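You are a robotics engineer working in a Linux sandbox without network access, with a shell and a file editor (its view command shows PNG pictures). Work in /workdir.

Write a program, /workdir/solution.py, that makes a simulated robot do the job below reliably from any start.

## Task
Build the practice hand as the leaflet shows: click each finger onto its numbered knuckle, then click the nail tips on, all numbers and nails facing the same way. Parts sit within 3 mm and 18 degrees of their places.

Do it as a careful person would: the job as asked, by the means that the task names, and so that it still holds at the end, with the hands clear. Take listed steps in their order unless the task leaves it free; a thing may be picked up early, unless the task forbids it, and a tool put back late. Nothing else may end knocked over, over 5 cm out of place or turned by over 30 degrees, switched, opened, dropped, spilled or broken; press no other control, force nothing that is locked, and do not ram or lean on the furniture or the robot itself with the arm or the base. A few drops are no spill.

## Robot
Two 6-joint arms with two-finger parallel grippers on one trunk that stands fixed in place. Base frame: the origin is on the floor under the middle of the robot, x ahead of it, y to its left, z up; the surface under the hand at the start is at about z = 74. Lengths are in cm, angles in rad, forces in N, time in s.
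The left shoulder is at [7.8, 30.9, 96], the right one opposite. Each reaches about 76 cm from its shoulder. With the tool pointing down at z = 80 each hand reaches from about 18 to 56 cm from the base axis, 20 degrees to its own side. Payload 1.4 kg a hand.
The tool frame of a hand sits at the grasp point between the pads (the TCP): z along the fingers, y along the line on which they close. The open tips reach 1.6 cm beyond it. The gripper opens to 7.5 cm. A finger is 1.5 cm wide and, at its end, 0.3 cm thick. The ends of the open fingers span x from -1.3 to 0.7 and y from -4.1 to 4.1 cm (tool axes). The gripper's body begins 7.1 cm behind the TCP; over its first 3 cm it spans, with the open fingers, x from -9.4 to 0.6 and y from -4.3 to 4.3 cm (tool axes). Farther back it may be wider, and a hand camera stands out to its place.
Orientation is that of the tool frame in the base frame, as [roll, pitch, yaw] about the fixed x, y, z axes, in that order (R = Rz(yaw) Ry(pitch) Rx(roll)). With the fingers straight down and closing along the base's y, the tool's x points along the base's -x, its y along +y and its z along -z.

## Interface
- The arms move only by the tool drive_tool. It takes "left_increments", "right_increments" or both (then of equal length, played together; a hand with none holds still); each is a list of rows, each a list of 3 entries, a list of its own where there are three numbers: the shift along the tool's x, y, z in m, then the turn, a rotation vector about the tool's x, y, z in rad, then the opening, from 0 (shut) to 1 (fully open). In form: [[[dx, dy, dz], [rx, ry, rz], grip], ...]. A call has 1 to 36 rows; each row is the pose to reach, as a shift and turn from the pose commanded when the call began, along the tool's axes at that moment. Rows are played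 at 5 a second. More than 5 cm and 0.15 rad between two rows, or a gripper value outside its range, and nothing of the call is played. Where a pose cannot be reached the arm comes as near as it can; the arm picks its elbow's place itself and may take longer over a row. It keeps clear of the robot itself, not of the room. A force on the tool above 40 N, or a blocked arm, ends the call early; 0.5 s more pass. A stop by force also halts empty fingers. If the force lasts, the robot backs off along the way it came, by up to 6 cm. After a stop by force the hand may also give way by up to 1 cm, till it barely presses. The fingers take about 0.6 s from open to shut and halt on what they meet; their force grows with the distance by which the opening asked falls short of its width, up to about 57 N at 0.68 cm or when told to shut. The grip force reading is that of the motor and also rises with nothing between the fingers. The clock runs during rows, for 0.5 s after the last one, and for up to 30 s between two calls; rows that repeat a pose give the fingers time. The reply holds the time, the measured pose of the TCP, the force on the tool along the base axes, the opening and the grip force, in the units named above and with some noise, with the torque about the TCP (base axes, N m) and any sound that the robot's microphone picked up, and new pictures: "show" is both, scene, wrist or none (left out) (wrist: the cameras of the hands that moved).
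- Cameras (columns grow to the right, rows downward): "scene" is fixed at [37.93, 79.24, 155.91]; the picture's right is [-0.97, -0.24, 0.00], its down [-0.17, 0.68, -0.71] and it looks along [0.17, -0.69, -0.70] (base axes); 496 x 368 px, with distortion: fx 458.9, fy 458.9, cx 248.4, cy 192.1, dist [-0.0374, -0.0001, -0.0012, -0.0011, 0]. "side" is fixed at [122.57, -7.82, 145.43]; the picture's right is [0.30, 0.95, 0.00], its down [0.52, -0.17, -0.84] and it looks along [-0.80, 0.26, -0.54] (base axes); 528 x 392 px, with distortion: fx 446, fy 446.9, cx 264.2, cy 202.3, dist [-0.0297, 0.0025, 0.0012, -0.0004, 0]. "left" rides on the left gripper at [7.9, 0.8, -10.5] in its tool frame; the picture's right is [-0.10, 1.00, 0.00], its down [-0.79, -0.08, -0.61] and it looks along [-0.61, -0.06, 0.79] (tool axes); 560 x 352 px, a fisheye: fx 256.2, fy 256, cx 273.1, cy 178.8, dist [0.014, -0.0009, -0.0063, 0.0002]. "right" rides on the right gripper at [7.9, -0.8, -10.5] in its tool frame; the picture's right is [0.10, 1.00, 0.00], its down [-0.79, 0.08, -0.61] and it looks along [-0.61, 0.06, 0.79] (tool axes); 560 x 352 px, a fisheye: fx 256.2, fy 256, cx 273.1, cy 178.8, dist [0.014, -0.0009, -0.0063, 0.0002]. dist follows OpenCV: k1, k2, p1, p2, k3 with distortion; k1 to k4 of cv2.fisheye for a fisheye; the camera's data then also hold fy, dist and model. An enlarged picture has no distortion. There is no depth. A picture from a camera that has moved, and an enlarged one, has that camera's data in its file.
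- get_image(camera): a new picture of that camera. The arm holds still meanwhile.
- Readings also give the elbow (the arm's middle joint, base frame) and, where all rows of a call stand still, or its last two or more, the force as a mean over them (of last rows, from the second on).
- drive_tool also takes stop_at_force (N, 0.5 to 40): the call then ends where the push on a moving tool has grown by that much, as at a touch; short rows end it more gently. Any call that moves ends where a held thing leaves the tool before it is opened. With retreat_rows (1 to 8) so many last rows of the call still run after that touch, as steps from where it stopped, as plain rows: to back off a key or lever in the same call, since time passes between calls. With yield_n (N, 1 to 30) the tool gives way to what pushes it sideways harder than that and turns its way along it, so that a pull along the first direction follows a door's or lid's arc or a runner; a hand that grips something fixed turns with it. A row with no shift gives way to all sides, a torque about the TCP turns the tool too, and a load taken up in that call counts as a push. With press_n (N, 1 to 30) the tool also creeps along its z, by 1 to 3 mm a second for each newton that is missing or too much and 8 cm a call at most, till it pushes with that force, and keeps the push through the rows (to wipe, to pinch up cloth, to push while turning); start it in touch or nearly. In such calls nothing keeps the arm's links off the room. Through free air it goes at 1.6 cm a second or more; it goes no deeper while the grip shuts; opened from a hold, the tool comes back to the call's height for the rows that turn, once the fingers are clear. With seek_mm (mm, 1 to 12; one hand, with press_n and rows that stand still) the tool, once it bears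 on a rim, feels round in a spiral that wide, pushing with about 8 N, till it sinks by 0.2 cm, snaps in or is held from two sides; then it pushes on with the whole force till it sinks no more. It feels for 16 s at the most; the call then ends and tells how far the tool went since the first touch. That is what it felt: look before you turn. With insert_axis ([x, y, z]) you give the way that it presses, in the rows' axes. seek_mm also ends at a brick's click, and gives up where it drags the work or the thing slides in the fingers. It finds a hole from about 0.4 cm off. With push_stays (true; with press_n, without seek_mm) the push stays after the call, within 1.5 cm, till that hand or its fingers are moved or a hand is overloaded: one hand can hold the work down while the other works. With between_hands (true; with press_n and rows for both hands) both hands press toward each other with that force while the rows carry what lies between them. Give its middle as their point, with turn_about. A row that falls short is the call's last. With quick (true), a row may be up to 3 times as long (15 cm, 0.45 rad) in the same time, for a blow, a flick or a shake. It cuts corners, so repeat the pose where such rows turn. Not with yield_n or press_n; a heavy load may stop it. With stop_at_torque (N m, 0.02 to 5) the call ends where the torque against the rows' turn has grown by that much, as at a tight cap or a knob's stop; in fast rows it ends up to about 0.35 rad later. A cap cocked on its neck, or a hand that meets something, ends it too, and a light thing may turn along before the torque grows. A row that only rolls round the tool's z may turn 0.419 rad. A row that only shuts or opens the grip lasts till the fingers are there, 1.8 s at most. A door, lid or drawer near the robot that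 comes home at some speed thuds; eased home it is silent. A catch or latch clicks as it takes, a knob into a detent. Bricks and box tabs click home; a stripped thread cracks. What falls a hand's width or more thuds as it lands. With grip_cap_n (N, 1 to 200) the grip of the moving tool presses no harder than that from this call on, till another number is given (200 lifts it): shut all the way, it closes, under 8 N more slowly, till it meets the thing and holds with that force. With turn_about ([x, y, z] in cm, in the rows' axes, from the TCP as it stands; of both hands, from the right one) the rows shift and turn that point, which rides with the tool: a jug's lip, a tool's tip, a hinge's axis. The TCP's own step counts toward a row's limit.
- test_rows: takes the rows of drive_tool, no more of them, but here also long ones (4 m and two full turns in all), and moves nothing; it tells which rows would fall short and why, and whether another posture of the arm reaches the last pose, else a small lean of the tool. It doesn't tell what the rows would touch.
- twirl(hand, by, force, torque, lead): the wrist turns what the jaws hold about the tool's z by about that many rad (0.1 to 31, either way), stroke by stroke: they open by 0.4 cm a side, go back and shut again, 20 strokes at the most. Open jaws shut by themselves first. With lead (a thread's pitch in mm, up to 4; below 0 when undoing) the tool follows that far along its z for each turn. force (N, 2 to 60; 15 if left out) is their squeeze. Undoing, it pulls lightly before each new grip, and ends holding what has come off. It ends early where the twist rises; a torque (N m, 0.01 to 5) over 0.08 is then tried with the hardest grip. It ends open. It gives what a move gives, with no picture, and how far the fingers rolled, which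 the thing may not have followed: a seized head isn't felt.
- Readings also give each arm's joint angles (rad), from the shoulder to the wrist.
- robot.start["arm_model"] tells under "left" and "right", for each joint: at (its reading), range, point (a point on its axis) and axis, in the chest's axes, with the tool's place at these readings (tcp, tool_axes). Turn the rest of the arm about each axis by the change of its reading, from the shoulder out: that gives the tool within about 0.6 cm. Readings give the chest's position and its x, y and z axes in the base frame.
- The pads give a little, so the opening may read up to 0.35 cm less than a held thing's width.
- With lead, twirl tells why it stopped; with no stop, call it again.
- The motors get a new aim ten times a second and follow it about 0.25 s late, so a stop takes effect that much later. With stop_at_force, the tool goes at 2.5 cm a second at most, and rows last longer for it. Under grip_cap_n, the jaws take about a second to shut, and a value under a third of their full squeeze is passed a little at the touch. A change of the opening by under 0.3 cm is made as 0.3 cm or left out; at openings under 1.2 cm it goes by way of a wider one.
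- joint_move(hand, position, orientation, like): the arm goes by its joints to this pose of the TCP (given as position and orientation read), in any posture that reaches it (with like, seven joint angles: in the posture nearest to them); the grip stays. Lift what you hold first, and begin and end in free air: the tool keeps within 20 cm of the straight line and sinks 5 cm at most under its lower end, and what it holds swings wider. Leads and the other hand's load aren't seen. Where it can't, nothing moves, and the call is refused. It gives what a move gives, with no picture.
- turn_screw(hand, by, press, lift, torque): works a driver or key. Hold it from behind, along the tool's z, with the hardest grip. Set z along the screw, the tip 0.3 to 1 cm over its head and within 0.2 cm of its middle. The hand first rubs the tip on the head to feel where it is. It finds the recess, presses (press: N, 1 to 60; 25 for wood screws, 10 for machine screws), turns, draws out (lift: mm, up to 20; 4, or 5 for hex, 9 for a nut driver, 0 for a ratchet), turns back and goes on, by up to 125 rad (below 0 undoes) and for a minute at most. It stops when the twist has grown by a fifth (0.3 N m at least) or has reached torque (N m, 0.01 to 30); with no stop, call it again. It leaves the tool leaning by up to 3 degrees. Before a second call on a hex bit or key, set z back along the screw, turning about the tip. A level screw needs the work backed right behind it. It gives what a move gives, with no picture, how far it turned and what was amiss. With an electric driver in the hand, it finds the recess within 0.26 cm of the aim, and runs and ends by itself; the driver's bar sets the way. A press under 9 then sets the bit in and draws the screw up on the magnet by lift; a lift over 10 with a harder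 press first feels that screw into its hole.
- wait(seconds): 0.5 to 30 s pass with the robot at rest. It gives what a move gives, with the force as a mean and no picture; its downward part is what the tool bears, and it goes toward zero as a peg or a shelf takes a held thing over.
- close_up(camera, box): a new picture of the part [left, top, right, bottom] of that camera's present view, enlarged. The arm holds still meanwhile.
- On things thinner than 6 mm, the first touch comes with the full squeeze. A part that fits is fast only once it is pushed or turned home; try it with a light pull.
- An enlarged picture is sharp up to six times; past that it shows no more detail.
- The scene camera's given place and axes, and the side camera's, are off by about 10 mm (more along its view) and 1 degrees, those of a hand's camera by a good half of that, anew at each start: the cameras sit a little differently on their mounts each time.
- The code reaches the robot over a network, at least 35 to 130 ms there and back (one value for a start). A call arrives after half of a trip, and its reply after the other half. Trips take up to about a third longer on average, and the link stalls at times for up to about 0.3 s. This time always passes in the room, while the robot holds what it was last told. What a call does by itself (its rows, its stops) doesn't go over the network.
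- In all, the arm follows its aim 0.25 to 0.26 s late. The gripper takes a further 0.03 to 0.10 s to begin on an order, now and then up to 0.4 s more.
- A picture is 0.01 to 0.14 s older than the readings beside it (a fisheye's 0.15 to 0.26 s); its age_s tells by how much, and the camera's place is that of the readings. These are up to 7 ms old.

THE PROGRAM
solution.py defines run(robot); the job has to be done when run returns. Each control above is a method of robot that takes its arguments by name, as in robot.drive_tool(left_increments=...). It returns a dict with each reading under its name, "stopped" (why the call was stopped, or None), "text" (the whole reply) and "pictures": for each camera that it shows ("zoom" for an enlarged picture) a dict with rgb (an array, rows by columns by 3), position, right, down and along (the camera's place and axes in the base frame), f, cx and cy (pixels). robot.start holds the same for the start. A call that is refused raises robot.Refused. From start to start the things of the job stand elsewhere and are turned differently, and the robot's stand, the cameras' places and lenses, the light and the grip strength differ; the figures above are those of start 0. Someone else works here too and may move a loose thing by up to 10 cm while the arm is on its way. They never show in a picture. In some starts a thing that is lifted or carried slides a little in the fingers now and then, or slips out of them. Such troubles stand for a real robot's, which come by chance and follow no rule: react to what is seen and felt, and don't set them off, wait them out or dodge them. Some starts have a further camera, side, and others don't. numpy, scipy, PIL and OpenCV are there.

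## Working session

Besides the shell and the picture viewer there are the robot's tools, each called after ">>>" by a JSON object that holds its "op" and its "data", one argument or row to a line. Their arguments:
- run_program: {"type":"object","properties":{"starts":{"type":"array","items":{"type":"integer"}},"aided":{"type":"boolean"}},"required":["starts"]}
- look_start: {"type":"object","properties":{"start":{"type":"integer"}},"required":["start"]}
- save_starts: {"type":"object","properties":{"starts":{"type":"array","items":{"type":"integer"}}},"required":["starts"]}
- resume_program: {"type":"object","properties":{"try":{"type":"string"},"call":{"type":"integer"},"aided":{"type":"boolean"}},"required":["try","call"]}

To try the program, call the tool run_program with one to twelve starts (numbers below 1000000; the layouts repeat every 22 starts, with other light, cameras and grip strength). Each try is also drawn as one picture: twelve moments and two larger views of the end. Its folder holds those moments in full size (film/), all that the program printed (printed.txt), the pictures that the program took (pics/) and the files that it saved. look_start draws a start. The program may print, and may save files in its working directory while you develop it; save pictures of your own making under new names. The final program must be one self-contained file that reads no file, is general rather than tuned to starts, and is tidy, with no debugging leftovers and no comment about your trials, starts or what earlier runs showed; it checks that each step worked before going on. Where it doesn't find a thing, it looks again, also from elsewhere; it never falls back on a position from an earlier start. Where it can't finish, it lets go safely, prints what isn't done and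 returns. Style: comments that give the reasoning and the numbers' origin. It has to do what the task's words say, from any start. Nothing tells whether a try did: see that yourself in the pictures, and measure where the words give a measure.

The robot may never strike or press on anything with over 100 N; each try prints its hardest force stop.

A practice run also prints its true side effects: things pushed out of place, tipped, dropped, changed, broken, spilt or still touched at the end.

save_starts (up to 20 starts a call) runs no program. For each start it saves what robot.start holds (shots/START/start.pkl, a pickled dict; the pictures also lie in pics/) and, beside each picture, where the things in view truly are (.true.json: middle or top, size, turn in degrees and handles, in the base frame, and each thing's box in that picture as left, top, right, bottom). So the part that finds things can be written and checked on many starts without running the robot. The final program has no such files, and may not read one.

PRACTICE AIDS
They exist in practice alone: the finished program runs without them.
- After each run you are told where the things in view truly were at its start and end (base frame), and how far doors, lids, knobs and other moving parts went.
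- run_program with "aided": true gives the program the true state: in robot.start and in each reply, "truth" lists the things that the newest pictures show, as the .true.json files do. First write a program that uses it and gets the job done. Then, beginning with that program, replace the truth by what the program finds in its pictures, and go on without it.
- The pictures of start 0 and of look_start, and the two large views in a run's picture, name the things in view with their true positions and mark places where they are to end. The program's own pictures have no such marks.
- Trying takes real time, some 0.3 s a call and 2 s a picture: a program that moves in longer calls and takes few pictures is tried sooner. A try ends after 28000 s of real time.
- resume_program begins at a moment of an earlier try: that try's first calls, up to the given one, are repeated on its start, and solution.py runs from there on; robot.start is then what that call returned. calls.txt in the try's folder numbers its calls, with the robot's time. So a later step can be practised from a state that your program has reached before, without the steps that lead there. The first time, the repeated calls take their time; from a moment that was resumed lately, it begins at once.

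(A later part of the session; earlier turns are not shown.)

View /workdir/runs/046_start621/film.png

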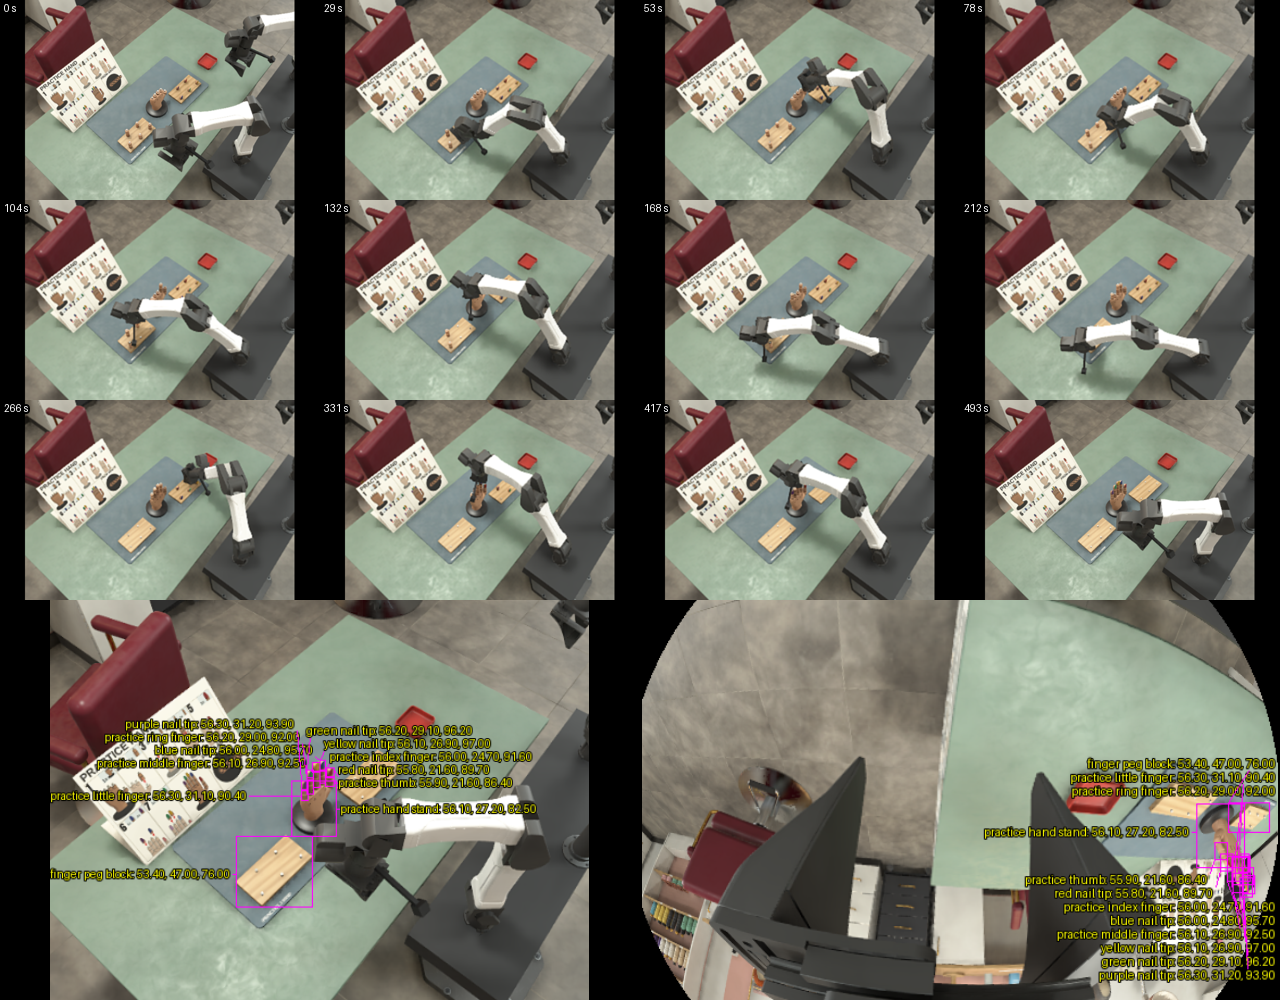

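>>> {"op": "run_program", "data": {
  "starts": [628,629,630,631,632,633,634,635,636,637,643,646]
}}

```text
start 628: the program ran to its end; ended at 531 s after 299 calls; force stops 0; side effects: none; picture: runs/047_start628/film.png
truly, at the start (base frame, cm): practice hand stand middle [47.3, 8.2, 82.5], turned -89.0 degrees; practice thumb middle [40.8, 27.9, 78.4], turned -89.0 degrees; red nail tip middle [46.7, -14.6, 78.0], turned -89.0 degrees; practice index finger middle [40.9, 20.9, 79.1], turned -89.0 degrees; blue nail tip middle [41.0, -4.1, 78.0], turned -89.0 degrees; practice middle finger middle [46.4, 31.4, 79.6], turned -89.0 degrees; yellow nail tip middle [41.1, -18.1, 78.0], turned -89.0 degrees; practice ring finger middle [40.7, 34.9, 79.3], turned -89.0 degrees; green nail tip middle [41.1, -11.1, 78.0], turned -89.0 degrees; practice little finger middle [46.4, 24.4, 78.6], turned -89.0 degrees; purple nail tip middle [46.7, -7.6, 78.0], turned -89.0 degrees; nail peg block middle [43.9, -11.1, 75.8], turned -89.0 degrees; finger peg block middle [43.6, 27.9, 76.0], turned -89.0 degrees; scrap tray middle [43.5, -32.5, 75.2], turned -90.0 degrees; practice hand board middle [52.3, 9.0, 74.4], turned -89.0 degrees
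truly, at the end (base frame, cm): practice hand stand middle [47.3, 8.2, 82.5], turned -90.0 degrees; practice thumb middle [47.3, 2.6, 86.4], turned -89.0 degrees; red nail tip middle [47.3, 2.6, 89.7], turned -89.0 degrees; practice index finger middle [47.3, 5.7, 91.6], turned -90.0 degrees; blue nail tip middle [47.3, 5.7, 95.6], turned -88.0 degrees; practice middle finger middle [47.3, 7.9, 92.5], turned -91.0 degrees; yellow nail tip middle [47.3, 7.8, 97.0], turned -90.0 degrees; practice ring finger middle [47.3, 10.0, 92.0], turned -90.0 degrees; green nail tip middle [47.2, 10.0, 96.2], turned -90.0 degrees; practice little finger middle [47.3, 12.1, 90.4], turned -89.0 degrees; purple nail tip middle [47.2, 12.1, 93.9], turned -89.0 degrees; scrap tray middle [43.5, -32.5, 75.2], turned -90.0 degrees; finger peg block middle [43.6, 27.9, 76.0], turned -89.0 degrees

start 629: the program ran to its end; ended at 492 s after 288 calls; force stops 0; side effects: none; picture: runs/047_start629/film.png
truly, at the start (base frame, cm): practice hand stand middle [51.7, 17.2, 82.5], turned -89.0 degrees; practice thumb middle [45.2, 36.9, 78.4], turned -89.0 degrees; red nail tip middle [51.2, -5.6, 78.0], turned -89.0 degrees; practice index finger middle [45.3, 29.9, 79.1], turned -89.0 degrees; blue nail tip middle [45.5, 4.9, 78.0], turned -89.0 degrees; practice middle finger middle [50.8, 40.4, 79.6], turned -89.0 degrees; yellow nail tip middle [45.6, -9.1, 78.0], turned -89.0 degrees; practice ring finger middle [45.2, 43.9, 79.3], turned -89.0 degrees; green nail tip middle [45.6, -2.1, 78.0], turned -89.0 degrees; practice little finger middle [50.9, 33.4, 78.6], turned -89.0 degrees; purple nail tip middle [51.1, 1.4, 78.0], turned -89.0 degrees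; nail peg block middle [48.4, -2.1, 75.8], turned -89.0 degrees; scrap tray middle [48.5, -22.5, 75.2], turned -90.0 degrees; finger peg block middle [48.0, 36.9, 76.0], turned -89.0 degrees; practice hand board middle [56.7, 18.0, 74.4], turned -89.0 degrees
truly, at the end (base frame, cm): practice hand stand middle [51.8, 17.2, 82.5], turned -89.0 degrees; practice thumb middle [51.8, 11.5, 86.4], turned -90.0 degrees; red nail tip middle [51.7, 11.5, 89.7], turned -89.0 degrees; practice index finger middle [51.8, 14.7, 91.6], turned -90.0 degrees; blue nail tip middle [51.7, 14.7, 95.6], turned -89.0 degrees; practice middle finger middle [51.8, 16.8, 92.5], turned -92.0 degrees; yellow nail tip middle [51.7, 16.8, 97.0], turned -90.0 degrees; practice ring finger middle [51.7, 19.0, 92.0], turned -89.0 degrees; green nail tip middle [51.7, 19.0, 96.2], turned -89.0 degrees; practice little finger middle [51.7, 21.1, 90.4], turned -87.0 degrees; purple nail tip middle [51.7, 21.1, 93.9], turned -90.0 degrees; finger peg block middle [48.0, 36.9, 76.0], turned -90.0 degrees; scrap tray middle [48.5, -22.5, 75.2], turned -90.0 degrees

start 630: the program ran to its end; ended at 491 s after 272 calls; force stops 0; side effects: none; picture: runs/047_start630/film.png
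truly, at the start (base frame, cm): practice hand stand middle [47.0, 11.1, 82.5], turned -92.0 degrees; practice thumb middle [41.3, 31.0, 78.4], turned -92.0 degrees; red nail tip middle [45.5, -11.7, 78.0], turned -92.0 degrees; practice index finger middle [41.1, 24.0, 79.1], turned -92.0 degrees; blue nail tip middle [40.2, -1.0, 78.0], turned -92.0 degrees; practice middle finger middle [47.1, 34.3, 79.6], turned -92.0 degrees; yellow nail tip middle [39.8, -15.0, 78.0], turned -92.0 degrees; practice ring finger middle [41.6, 38.0, 79.3], turned -92.0 degrees; green nail tip middle [40.0, -8.0, 78.0], turned -92.0 degrees; practice little finger middle [46.8, 27.3, 78.6], turned -92.0 degrees; purple nail tip middle [45.7, -4.7, 78.0], turned -92.0 degrees; nail peg block middle [42.9, -8.1, 75.8], turned -92.0 degrees; finger peg block middle [44.1, 30.9, 76.0], turned -92.0 degrees; scrap tray middle [43.5, -32.5, 75.2], turned -90.0 degrees; practice hand board middle [52.0, 11.6, 74.4], turned -92.0 degrees
truly, at the end (base frame, cm): practice hand stand middle [47.0, 11.1, 82.5], turned -92.0 degrees; practice thumb middle [46.8, 5.4, 86.4], turned -92.0 degrees; red nail tip middle [46.8, 5.4, 89.7], turned -91.0 degrees; practice index finger middle [46.9, 8.6, 91.6], turned -92.0 degrees; blue nail tip middle [46.9, 8.6, 95.6], turned -86.0 degrees; practice middle finger middle [47.0, 10.7, 92.5], turned -93.0 degrees; yellow nail tip middle [46.9, 10.7, 97.0], turned -92.0 degrees; practice ring finger middle [47.1, 12.9, 92.0], turned -94.0 degrees; green nail tip middle [47.0, 12.8, 96.2], turned -89.0 degrees; practice little finger middle [47.1, 15.0, 90.4], turned -89.0 degrees; purple nail tip middle [47.1, 15.0, 93.9], turned -90.0 degrees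; finger peg block middle [44.1, 30.9, 76.0], turned -92.0 degrees; scrap tray middle [43.5, -32.5, 75.2], turned -90.0 degrees

start 631: the program ran to its end; ended at 499 s after 286 calls; force stops 0; side effects: none; picture: runs/047_start631/film.png
truly, at the start (base frame, cm): practice hand stand middle [46.4, 11.2, 82.5], turned -91.0 degrees; practice thumb middle [40.4, 31.0, 78.4], turned -91.0 degrees; red nail tip middle [45.3, -11.6, 78.0], turned -91.0 degrees; practice index finger middle [40.3, 24.0, 79.1], turned -91.0 degrees; blue nail tip middle [39.9, -1.0, 78.0], turned -91.0 degrees; practice middle finger middle [46.0, 34.4, 79.6], turned -91.0 degrees; yellow nail tip middle [39.7, -15.0, 78.0], turned -91.0 degrees; practice ring finger middle [40.5, 38.0, 79.3], turned -91.0 degrees; green nail tip middle [39.8, -8.0, 78.0], turned -91.0 degrees; practice little finger middle [45.9, 27.4, 78.6], turned -91.0 degrees; purple nail tip middle [45.4, -4.6, 78.0], turned -91.0 degrees; finger peg block middle [43.2, 30.9, 76.0], turned -91.0 degrees; scrap tray middle [43.5, -32.5, 75.2], turned -90.0 degrees
truly, at the end (base frame, cm): practice hand stand middle [46.4, 11.1, 82.5], turned -91.0 degrees; practice thumb middle [46.3, 5.5, 86.4], turned -94.0 degrees; red nail tip middle [46.3, 5.5, 89.7], turned -91.0 degrees; practice index finger middle [46.4, 8.6, 91.6], turned -91.0 degrees; blue nail tip middle [46.3, 8.6, 95.6], turned -89.0 degrees; practice middle finger middle [46.4, 10.8, 92.5], turned -91.0 degrees; yellow nail tip middle [46.4, 10.8, 97.0], turned -92.0 degrees; practice ring finger middle [46.5, 12.9, 92.0], turned -92.0 degrees; green nail tip middle [46.4, 13.0, 96.2], turned -92.0 degrees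; practice little finger middle [46.5, 15.0, 90.4], turned -90.0 degrees; purple nail tip middle [46.5, 15.1, 93.9], turned -91.0 degrees; finger peg block middle [43.2, 31.0, 76.0], turned -91.0 degrees; scrap tray middle [43.5, -32.5, 75.2], turned -90.0 degrees

start 632: the program ran to its end; ended at 500 s after 289 calls; force stops 0; side effects: none; picture: runs/047_start632/film.png
truly, at the start (base frame, cm): practice hand stand middle [51.8, 19.2, 82.5], turned -89.0 degrees; practice thumb middle [45.0, 38.8, 78.4], turned -89.0 degrees; red nail tip middle [51.6, -3.6, 78.0], turned -89.0 degrees; practice index finger middle [45.1, 31.8, 79.1], turned -89.0 degrees; blue nail tip middle [45.7, 6.8, 78.0], turned -89.0 degrees; practice middle finger middle [50.5, 42.4, 79.6], turned -89.0 degrees; yellow nail tip middle [46.0, -7.2, 78.0], turned -89.0 degrees; practice ring finger middle [44.8, 45.8, 79.3], turned -89.0 degrees; green nail tip middle [45.9, -0.2, 78.0], turned -89.0 degrees; practice little finger middle [50.7, 35.4, 78.6], turned -89.0 degrees; purple nail tip middle [51.4, 3.4, 78.0], turned -89.0 degrees; nail peg block middle [48.7, -0.1, 75.8], turned -89.0 degrees; finger peg block middle [47.8, 38.9, 76.0], turned -89.0 degrees; scrap tray middle [48.5, -22.5, 75.2], turned -90.0 degrees
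truly, at the end (base frame, cm): practice hand stand middle [51.8, 19.2, 82.5], turned -88.0 degrees; practice thumb middle [52.0, 13.5, 86.4], turned -89.0 degrees; red nail tip middle [51.9, 13.5, 89.7], turned -89.0 degrees; practice index finger middle [51.9, 16.7, 91.6], turned -87.0 degrees; blue nail tip middle [51.8, 16.8, 95.6], turned -91.0 degrees; practice middle finger middle [51.8, 18.8, 92.5], turned -90.0 degrees; yellow nail tip middle [51.8, 18.9, 97.0], turned -90.0 degrees; practice ring finger middle [51.7, 21.0, 92.0], turned -94.0 degrees; green nail tip middle [51.7, 21.0, 96.2], turned -88.0 degrees; practice little finger middle [51.7, 23.1, 90.4], turned -87.0 degrees; purple nail tip middle [51.6, 23.1, 93.9], turned -89.0 degrees; finger peg block middle [47.7, 38.8, 76.0], turned -89.0 degrees; scrap tray middle [48.5, -22.5, 75.2], turned -90.0 degrees

start 633: the program ran to its end; ended at 552 s after 295 calls; force stops 0; side effects: none; picture: runs/047_start633/film.png
truly, at the start (base frame, cm): practice hand stand middle [51.3, 3.5, 82.5], turned -90.0 degrees; practice thumb middle [45.0, 23.3, 78.4], turned -90.0 degrees; red nail tip middle [50.4, -19.2, 78.0], turned -90.0 degrees; practice index finger middle [45.0, 16.3, 79.1], turned -90.0 degrees; blue nail tip middle [44.9, -8.7, 78.0], turned -90.0 degrees; practice middle finger middle [50.6, 26.8, 79.6], turned -90.0 degrees; yellow nail tip middle [44.8, -22.7, 78.0], turned -90.0 degrees; practice ring finger middle [45.1, 30.3, 79.3], turned -90.0 degrees; green nail tip middle [44.8, -15.7, 78.0], turned -90.0 degrees; practice little finger middle [50.6, 19.8, 78.6], turned -90.0 degrees; purple nail tip middle [50.5, -12.2, 78.0], turned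 -90.0 degrees; nail peg block middle [47.7, -15.7, 75.8], turned -90.0 degrees; scrap tray middle [48.5, -37.5, 75.2], turned -90.0 degrees; finger peg block middle [47.8, 23.3, 76.0], turned -90.0 degrees
truly, at the end (base frame, cm): practice hand stand middle [51.3, 3.5, 82.5], turned -90.0 degrees; practice thumb middle [51.3, -2.1, 86.4], turned -90.0 degrees; red nail tip middle [51.2, -2.1, 89.7], turned -90.0 degrees; practice index finger middle [51.3, 1.0, 91.6], turned -88.0 degrees; blue nail tip middle [51.2, 1.0, 95.6], turned -89.0 degrees; practice middle finger middle [51.3, 3.2, 92.5], turned -91.0 degrees; yellow nail tip middle [51.2, 3.2, 97.0], turned -90.0 degrees; practice ring finger middle [51.3, 5.3, 92.0], turned -93.0 degrees; green nail tip middle [51.2, 5.3, 96.2], turned -90.0 degrees; practice little finger middle [51.3, 7.4, 90.4], turned -88.0 degrees; purple nail tip middle [51.2, 7.4, 93.9], turned -90.0 degrees; scrap tray middle [48.5, -37.5, 75.2], turned -90.0 degrees; finger peg block middle [47.7, 23.3, 76.0], turned -90.0 degrees

start 634: the program ran to its end; ended at 487 s after 283 calls; force stops 0; side effects: none; picture: runs/047_start634/film.png
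truly, at the start (base frame, cm): practice hand stand middle [51.9, 12.0, 82.5], turned -90.0 degrees; practice thumb middle [45.5, 31.8, 78.4], turned -90.0 degrees; red nail tip middle [51.2, -10.7, 78.0], turned -90.0 degrees; practice index finger middle [45.6, 24.8, 79.1], turned -90.0 degrees; blue nail tip middle [45.6, -0.2, 78.0], turned -90.0 degrees; practice middle finger middle [51.1, 35.3, 79.6], turned -90.0 degrees; yellow nail tip middle [45.6, -14.2, 78.0], turned -90.0 degrees; practice ring finger middle [45.5, 38.8, 79.3], turned -90.0 degrees; green nail tip middle [45.6, -7.2, 78.0], turned -90.0 degrees; practice little finger middle [51.1, 28.3, 78.6], turned -90.0 degrees; purple nail tip middle [51.2, -3.7, 78.0], turned -90.0 degrees; finger peg block middle [48.3, 31.8, 76.0], turned -90.0 degrees; scrap tray middle [48.5, -27.5, 75.2], turned -90.0 degrees
truly, at the end (base frame, cm): practice hand stand middle [51.9, 12.0, 82.5], turned -90.0 degrees; practice thumb middle [51.9, 6.4, 86.4], turned -89.0 degrees; red nail tip middle [51.9, 6.4, 89.7], turned -90.0 degrees; practice index finger middle [51.9, 9.5, 91.6], turned -91.0 degrees; blue nail tip middle [51.9, 9.5, 95.6], turned -86.0 degrees; practice middle finger middle [51.9, 11.7, 92.5], turned -89.0 degrees; yellow nail tip middle [51.9, 11.7, 97.0], turned -90.0 degrees; practice ring finger middle [51.9, 13.8, 92.0], turned -90.0 degrees; green nail tip middle [51.9, 13.9, 96.2], turned -93.0 degrees; practice little finger middle [51.9, 15.9, 90.4], turned -88.0 degrees; purple nail tip middle [51.9, 16.0, 93.9], turned -90.0 degrees; finger peg block middle [48.2, 31.7, 76.0], turned -90.0 degrees; scrap tray middle [48.5, -27.5, 75.2], turned -90.0 degrees

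start 635: the program ran to its end; ended at 499 s after 292 calls; force stops 0; side effects: none; picture: runs/047_start635/film.png
truly, at the start (base frame, cm): practice hand stand middle [47.0, 13.3, 82.5], turned -92.0 degrees; practice thumb middle [41.3, 33.2, 78.4], turned -92.0 degrees; red nail tip middle [45.6, -9.4, 78.0], turned -92.0 degrees; practice index finger middle [41.1, 26.2, 79.1], turned -92.0 degrees; blue nail tip middle [40.3, 1.3, 78.0], turned -92.0 degrees; practice middle finger middle [47.0, 36.6, 79.6], turned -92.0 degrees; yellow nail tip middle [39.9, -12.7, 78.0], turned -92.0 degrees; practice ring finger middle [41.5, 40.2, 79.3], turned -92.0 degrees; green nail tip middle [40.1, -5.7, 78.0], turned -92.0 degrees; practice little finger middle [46.8, 29.6, 78.6], turned -92.0 degrees; purple nail tip middle [45.8, -2.4, 78.0], turned -92.0 degrees; nail peg block middle [43.0, -5.8, 75.8], turned -92.0 degrees; scrap tray middle [43.5, -27.5, 75.2], turned -90.0 degrees; finger peg block middle [44.1, 33.2, 76.0], turned -92.0 degrees; practice hand board middle [52.1, 13.9, 74.4], turned -92.0 degrees
truly, at the end (base frame, cm): practice hand stand middle [47.1, 13.3, 82.5], turned -92.0 degrees; practice thumb middle [46.9, 7.7, 86.4], turned -91.0 degrees; red nail tip middle [46.8, 7.7, 89.7], turned -91.0 degrees; practice index finger middle [47.0, 10.8, 91.6], turned -90.0 degrees; blue nail tip middle [47.0, 10.8, 95.6], turned -91.0 degrees; practice middle finger middle [47.1, 13.0, 92.5], turned -91.0 degrees; yellow nail tip middle [47.0, 13.0, 97.0], turned -91.0 degrees; practice ring finger middle [47.1, 15.1, 92.0], turned -92.0 degrees; green nail tip middle [47.1, 15.1, 96.2], turned -92.0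 degrees; practice little finger middle [47.2, 17.2, 90.4], turned -91.0 degrees; purple nail tip middle [47.1, 17.2, 93.9], turned -91.0 degrees; finger peg block middle [44.1, 33.1, 76.0], turned -91.0 degrees; scrap tray middle [43.5, -27.5, 75.2], turned -90.0 degrees

start 636: the program ran to its end; ended at 506 s after 280 calls; force stops 0; side effects: none; picture: runs/047_start636/film.png
truly, at the start (base frame, cm): practice hand stand middle [51.2, 16.7, 82.5], turned -90.0 degrees; practice thumb middle [45.0, 36.4, 78.4], turned -90.0 degrees; red nail tip middle [50.4, -6.1, 78.0], turned -90.0 degrees; practice index finger middle [45.0, 29.4, 79.1], turned -90.0 degrees; blue nail tip middle [44.8, 4.4, 78.0], turned -90.0 degrees; practice middle finger middle [50.6, 39.9, 79.6], turned -90.0 degrees; yellow nail tip middle [44.8, -9.6, 78.0], turned -90.0 degrees; practice ring finger middle [45.0, 43.4, 79.3], turned -90.0 degrees; green nail tip middle [44.8, -2.6, 78.0], turned -90.0 degrees; practice little finger middle [50.6, 32.9, 78.6], turned -90.0 degrees; purple nail tip middle [50.4, 0.9, 78.0], turned -90.0 degrees; nail peg block middle [47.7, -2.6, 75.8], turned -90.0 degrees; scrap tray middle [48.5, -22.5, 75.2], turned -90.0 degrees; finger peg block middle [47.8, 36.4, 76.0], turned -90.0 degrees
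truly, at the end (base frame, cm): practice hand stand middle [51.3, 16.7, 82.5], turned -90.0 degrees; practice thumb middle [51.2, 11.0, 86.4], turned -90.0 degrees; red nail tip middle [51.2, 11.0, 89.7], turned -89.0 degrees; practice index finger middle [51.3, 14.2, 91.6], turned -87.0 degrees; blue nail tip middle [51.2, 14.2, 95.6], turned -92.0 degrees; practice middle finger middle [51.3, 16.3, 92.5], turned -91.0 degrees; yellow nail tip middle [51.2, 16.3, 97.0], turned -90.0 degrees; practice ring finger middle [51.3, 18.5, 92.0], turned -90.0 degrees; green nail tip middle [51.3, 18.5, 96.2], turned -90.0 degrees; practice little finger middle [51.3, 20.6, 90.4], turned -88.0 degrees; purple nail tip middle [51.2, 20.6, 93.9], turned -90.0 degrees; finger peg block middle [47.8, 36.4, 76.0], turned -90.0 degrees; scrap tray middle [48.5, -22.5, 75.2], turned -90.0 degrees

start 637: the program ran to its end; ended at 497 s after 291 calls; force stops 0; side effects: none; picture: runs/047_start637/film.png
truly, at the start (base frame, cm): practice hand stand middle [47.2, 11.4, 82.5], turned -89.0 degrees; practice thumb middle [40.5, 31.0, 78.4], turned -89.0 degrees; red nail tip middle [47.0, -11.4, 78.0], turned -89.0 degrees; practice index finger middle [40.7, 24.0, 79.1], turned -89.0 degrees; blue nail tip middle [41.1, -1.0, 78.0], turned -89.0 degrees; practice middle finger middle [46.0, 34.6, 79.6], turned -89.0 degrees; yellow nail tip middle [41.4, -15.0, 78.0], turned -89.0 degrees; practice ring finger middle [40.4, 38.0, 79.3], turned -89.0 degrees; green nail tip middle [41.3, -8.0, 78.0], turned -89.0 degrees; practice little finger middle [46.2, 27.6, 78.6], turned -89.0 degrees; purple nail tip middle [46.8, -4.4, 78.0], turned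 -89.0 degrees; nail peg block middle [44.1, -7.9, 75.8], turned -89.0 degrees; scrap tray middle [43.5, -27.5, 75.2], turned -90.0 degrees; finger peg block middle [43.3, 31.1, 76.0], turned -89.0 degrees
truly, at the end (base frame, cm): practice hand stand middle [47.3, 11.4, 82.5], turned -89.0 degrees; practice thumb middle [47.4, 5.7, 86.4], turned -88.0 degrees; red nail tip middle [47.3, 5.8, 89.7], turned -88.0 degrees; practice index finger middle [47.3, 8.9, 91.6], turned -86.0 degrees; blue nail tip middle [47.3, 8.9, 95.6], turned -88.0 degrees; practice middle finger middle [47.3, 11.0, 92.5], turned -89.0 degrees; yellow nail tip middle [47.2, 11.1, 97.0], turned -89.0 degrees; practice ring finger middle [47.2, 13.2, 92.0], turned -90.0 degrees; green nail tip middle [47.2, 13.2, 96.2], turned -89.0 degrees; practice little finger middle [47.2, 15.3, 90.4], turned -85.0 degrees; purple nail tip middle [47.1, 15.3, 93.9], turned -88.0 degrees; finger peg block middle [43.2, 31.0, 76.0], turned -89.0 degrees; scrap tray middle [43.5, -27.5, 75.2], turned -90.0 degrees

start 643: the program ran to its end; ended at 472 s after 271 calls; force stops 0; side effects: none; picture: runs/047_start643/film.png
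truly, at the start (base frame, cm): practice hand stand middle [56.1, 27.3, 82.5], turned -93.0 degrees; practice thumb middle [50.8, 47.3, 78.4], turned -93.0 degrees; red nail tip middle [54.3, 4.6, 78.0], turned -93.0 degrees; practice index finger middle [50.4, 40.3, 79.1], turned -93.0 degrees; blue nail tip middle [49.2, 15.3, 78.0], turned -93.0 degrees; practice middle finger middle [56.5, 50.5, 79.6], turned -93.0 degrees; yellow nail tip middle [48.5, 1.3, 78.0], turned -93.0 degrees; practice ring finger middle [51.1, 54.3, 79.3], turned -93.0 degrees; green nail tip middle [48.9, 8.3, 78.0], turned -93.0 degrees; practice little finger middle [56.2, 43.5, 78.6], turned -93.0 degrees; purple nail tip middle [54.6, 11.6, 78.0], turned -93.0 degrees; nail peg block middle [51.7, 8.2, 75.8], turned -93.0 degrees; scrap tray middle [53.5, -17.5, 75.2], turned -90.0 degrees; finger peg block middle [53.5, 47.1, 76.0], turned -93.0 degrees
truly, at the end (base frame, cm): practice hand stand middle [56.1, 27.2, 82.5], turned -93.0 degrees; practice thumb middle [55.9, 21.6, 86.4], turned -94.0 degrees; red nail tip middle [55.8, 21.6, 89.7], turned -93.0 degrees; practice index finger middle [56.0, 24.7, 91.6], turned -94.0 degrees; blue nail tip middle [56.0, 24.8, 95.6], turned -91.0 degrees; practice middle finger middle [56.1, 26.9, 92.5], turned -90.0 degrees; yellow nail tip middle [56.1, 26.9, 97.0], turned -93.0 degrees; practice ring finger middle [56.2, 29.0, 92.0], turned -92.0 degrees; green nail tip middle [56.1, 29.0, 96.2], turned -93.0 degrees; practice little finger middle [56.3, 31.1, 90.4], turned -92.0 degrees; purple nail tip middle [56.3, 31.2, 93.9], turned -94.0 degrees; finger peg block middle [53.4, 47.0, 76.0], turned -93.0 degrees

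start 646: the program ran to its end; ended at 517 s after 289 calls; force stops 0; side effects: none; picture: runs/047_start646/film.png
truly, at the start (base frame, cm): practice hand stand middle [52.0, 2.7, 82.5], turned -88.0 degrees; practice thumb middle [45.1, 22.2, 78.4], turned -88.0 degrees; red nail tip middle [52.0, -20.1, 78.0], turned -88.0 degrees; practice index finger middle [45.3, 15.3, 79.1], turned -88.0 degrees; blue nail tip middle [46.1, -9.7, 78.0], turned -88.0 degrees; practice middle finger middle [50.6, 25.9, 79.6], turned -88.0 degrees; yellow nail tip middle [46.5, -23.7, 78.0], turned -88.0 degrees; practice ring finger middle [44.9, 29.2, 79.3], turned -88.0 degrees; green nail tip middle [46.3, -16.7, 78.0], turned -88.0 degrees; practice little finger middle [50.8, 18.9, 78.6], turned -88.0 degrees; purple nail tip middle [51.8, -13.1, 78.0], turned -88.0 degrees; nail peg block middle [49.1, -16.6, 75.8], turned -88.0 degrees; scrap tray middle [48.5, -37.5, 75.2], turned -90.0 degrees; finger peg block middle [47.9, 22.3, 76.0], turned -88.0 degrees; practice hand board middle [57.0, 3.6, 74.4], turned -88.0 degrees
truly, at the end (base frame, cm): practice hand stand middle [52.1, 2.7, 82.5], turned -88.0 degrees; practice thumb middle [52.2, -2.9, 86.4], turned -88.0 degrees; red nail tip middle [52.2, -3.0, 89.7], turned -90.0 degrees; practice index finger middle [52.1, 0.2, 91.6], turned -87.0 degrees; blue nail tip middle [52.1, 0.2, 95.6], turned -88.0 degrees; practice middle finger middle [52.1, 2.4, 92.5], turned -88.0 degrees; yellow nail tip middle [52.1, 2.4, 97.0], turned -89.0 degrees; practice ring finger middle [52.0, 4.5, 92.0], turned -89.0 degrees; green nail tip middle [52.0, 4.5, 96.2], turned -87.0 degrees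; practice little finger middle [52.0, 6.6, 90.4], turned -87.0 degrees; purple nail tip middle [51.9, 6.6, 93.9], turned -87.0 degrees; scrap tray middle [48.5, -37.5, 75.2], turned -90.0 degrees; finger peg block middle [47.8, 22.3, 76.0], turned -88.0 degrees
```

```bash
cd /workdir && md5sum solution.py && head -c 1200 runs/047_start633/calls.txt; echo; for d in runs/046_start* runs/047_start*; do echo "$d printed=$(wc -c < $d/printed.txt) shuts=$(grep -c -E "grip_cap_n['\"=: ]+6" $d/calls.txt) jm=$(grep -c joint_move $d/calls.txt)"; done; ls runs/047_start633
```

```text
8a26df29f9df3d90a14557c9b406dd0e  solution.py
1 0.9 s joint_move
2 1.9 s joint_move
3 3.4 s drive_tool
4 6.7 s drive_tool
5 8.3 s drive_tool
6 12.0 s drive_tool
7 12.3 s get_image
8 14.0 s close_up
9 15.7 s drive_tool
10 15.9 s get_image
11 20.9 s drive_tool
12 21.0 s get_image
13 23.9 s drive_tool
14 24.0 s get_image
15 25.4 s drive_tool
16 26.7 s drive_tool
17 28.1 s drive_tool
18 29.4 s drive_tool
19 29.5 s get_image
20 33.1 s drive_tool
21 34.2 s drive_tool
22 34.4 s get_image
23 37.0 s drive_tool
24 41.7 s drive_tool
25 41.8 s get_image
26 42.1 s close_up
27 44.9 s drive_tool
28 45.1 s close_up
29 46.6 s drive_tool
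30 47.9 s drive_tool
31 49.1 s drive_tool
32 50.9 s drive_tool
33 53.6 s drive_tool
34 56.7 s drive_tool
35 57.8 s drive_tool
36 59.8 s drive_tool
37 63.1 s drive_tool
38 63.3 s close_up
39 67.2 s drive_tool
40 67.6 s get_image
41 70.4 s drive_tool
42 70.6 s get_image
43 74.4 s drive_tool
44 75.5 s drive_tool
45 75.6 s get_image
46 78.1 s drive_tool
47 82.0 s drive_tool
48 82.2 s get_image
49 82.4 s close_up
50 85.2 s drive_tool
51 85.4 s close_up
52 87.0 s drive_tool
53 87.1 s close_up
54 89.1 s drive_tool
55 92.2 s drive_tool
56 94.7 s drive_tool
57 97.7 s drive_tool
58 101.0 s drive_tool
59 102.0 s drive_too
runs/046_start616 printed=0 shuts=0 jm=2
runs/046_start617 printed=0 shuts=0 jm=2
runs/046_start618 printed=0 shuts=0 jm=2
runs/046_start619 printed=0 shuts=0 jm=2
runs/046_start620 printed=0 shuts=0 jm=2
runs/046_start621 printed=0 shuts=0 jm=2
runs/046_start622 printed=0 shuts=0 jm=2
runs/046_start623 printed=0 shuts=0 jm=2
runs/046_start624 printed=0 shuts=0 jm=2
runs/046_start625 printed=0 shuts=0 jm=2
runs/046_start626 printed=0 shuts=0 jm=2
runs/046_start627 printed=0 shuts=0 jm=2
runs/047_start628 printed=0 shuts=0 jm=2
runs/047_start629 printed=0 shuts=0 jm=2
runs/047_start630 printed=0 shuts=0 jm=2
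runs/047_start631 printed=0 shuts=0 jm=2
runs/047_start632 printed=0 shuts=0 jm=2
runs/047_start633 printed=0 shuts=0 jm=2
runs/047_start634 printed=0 shuts=0 jm=2
runs/047_start635 printed=0 shuts=0 jm=2
runs/047_start636 printed=0 shuts=0 jm=2
runs/047_start637 printed=0 shuts=0 jm=2
runs/047_start643 printed=0 shuts=0 jm=2
runs/047_start646 printed=0 shuts=0 jm=2
calls.txt
film
film.png
pics
printed.txt
solution.py
```

View /workdir/runs/047_start633/film.png

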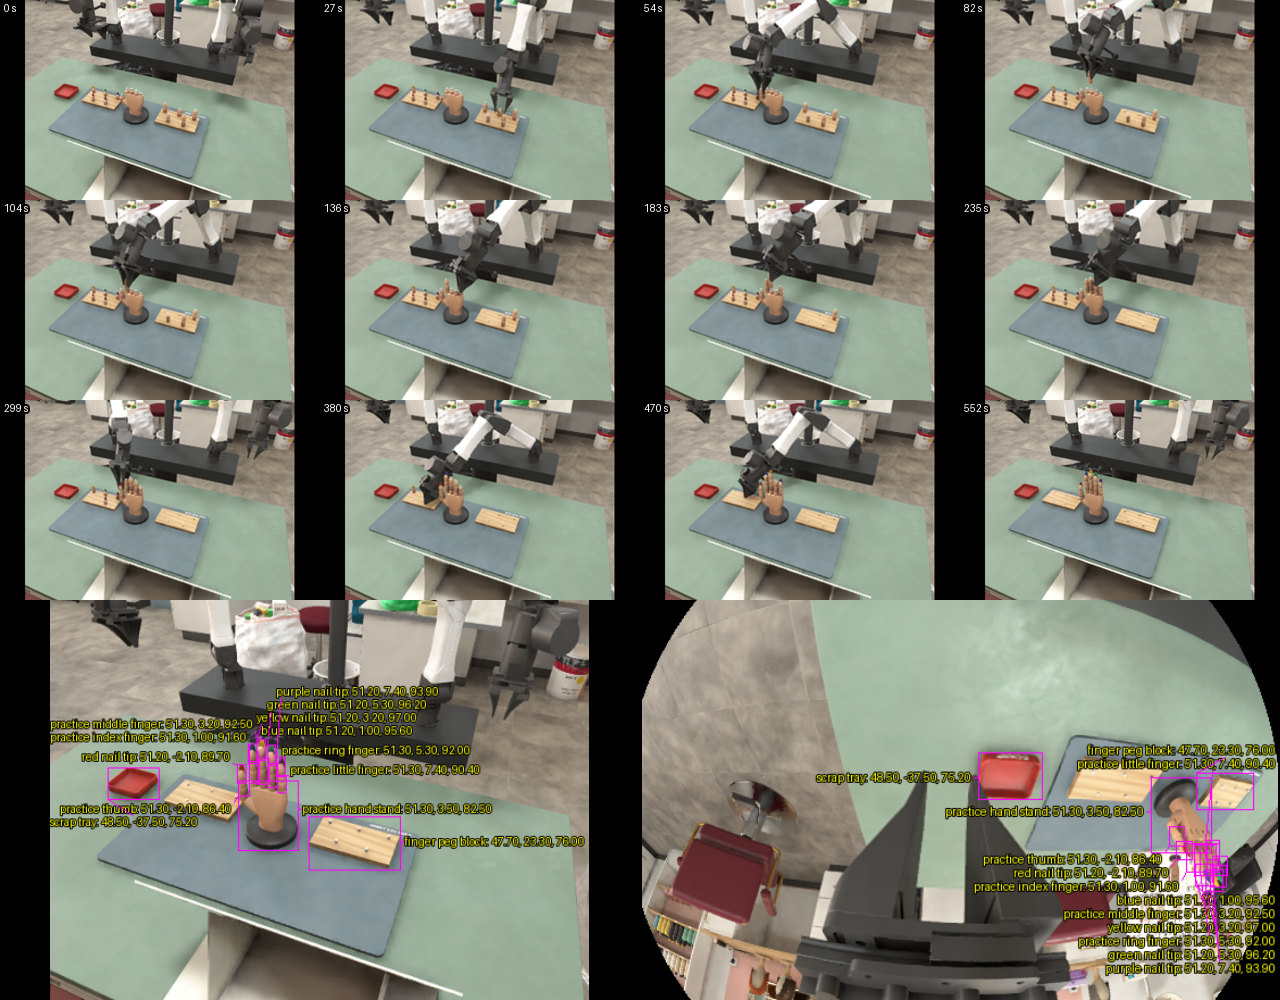

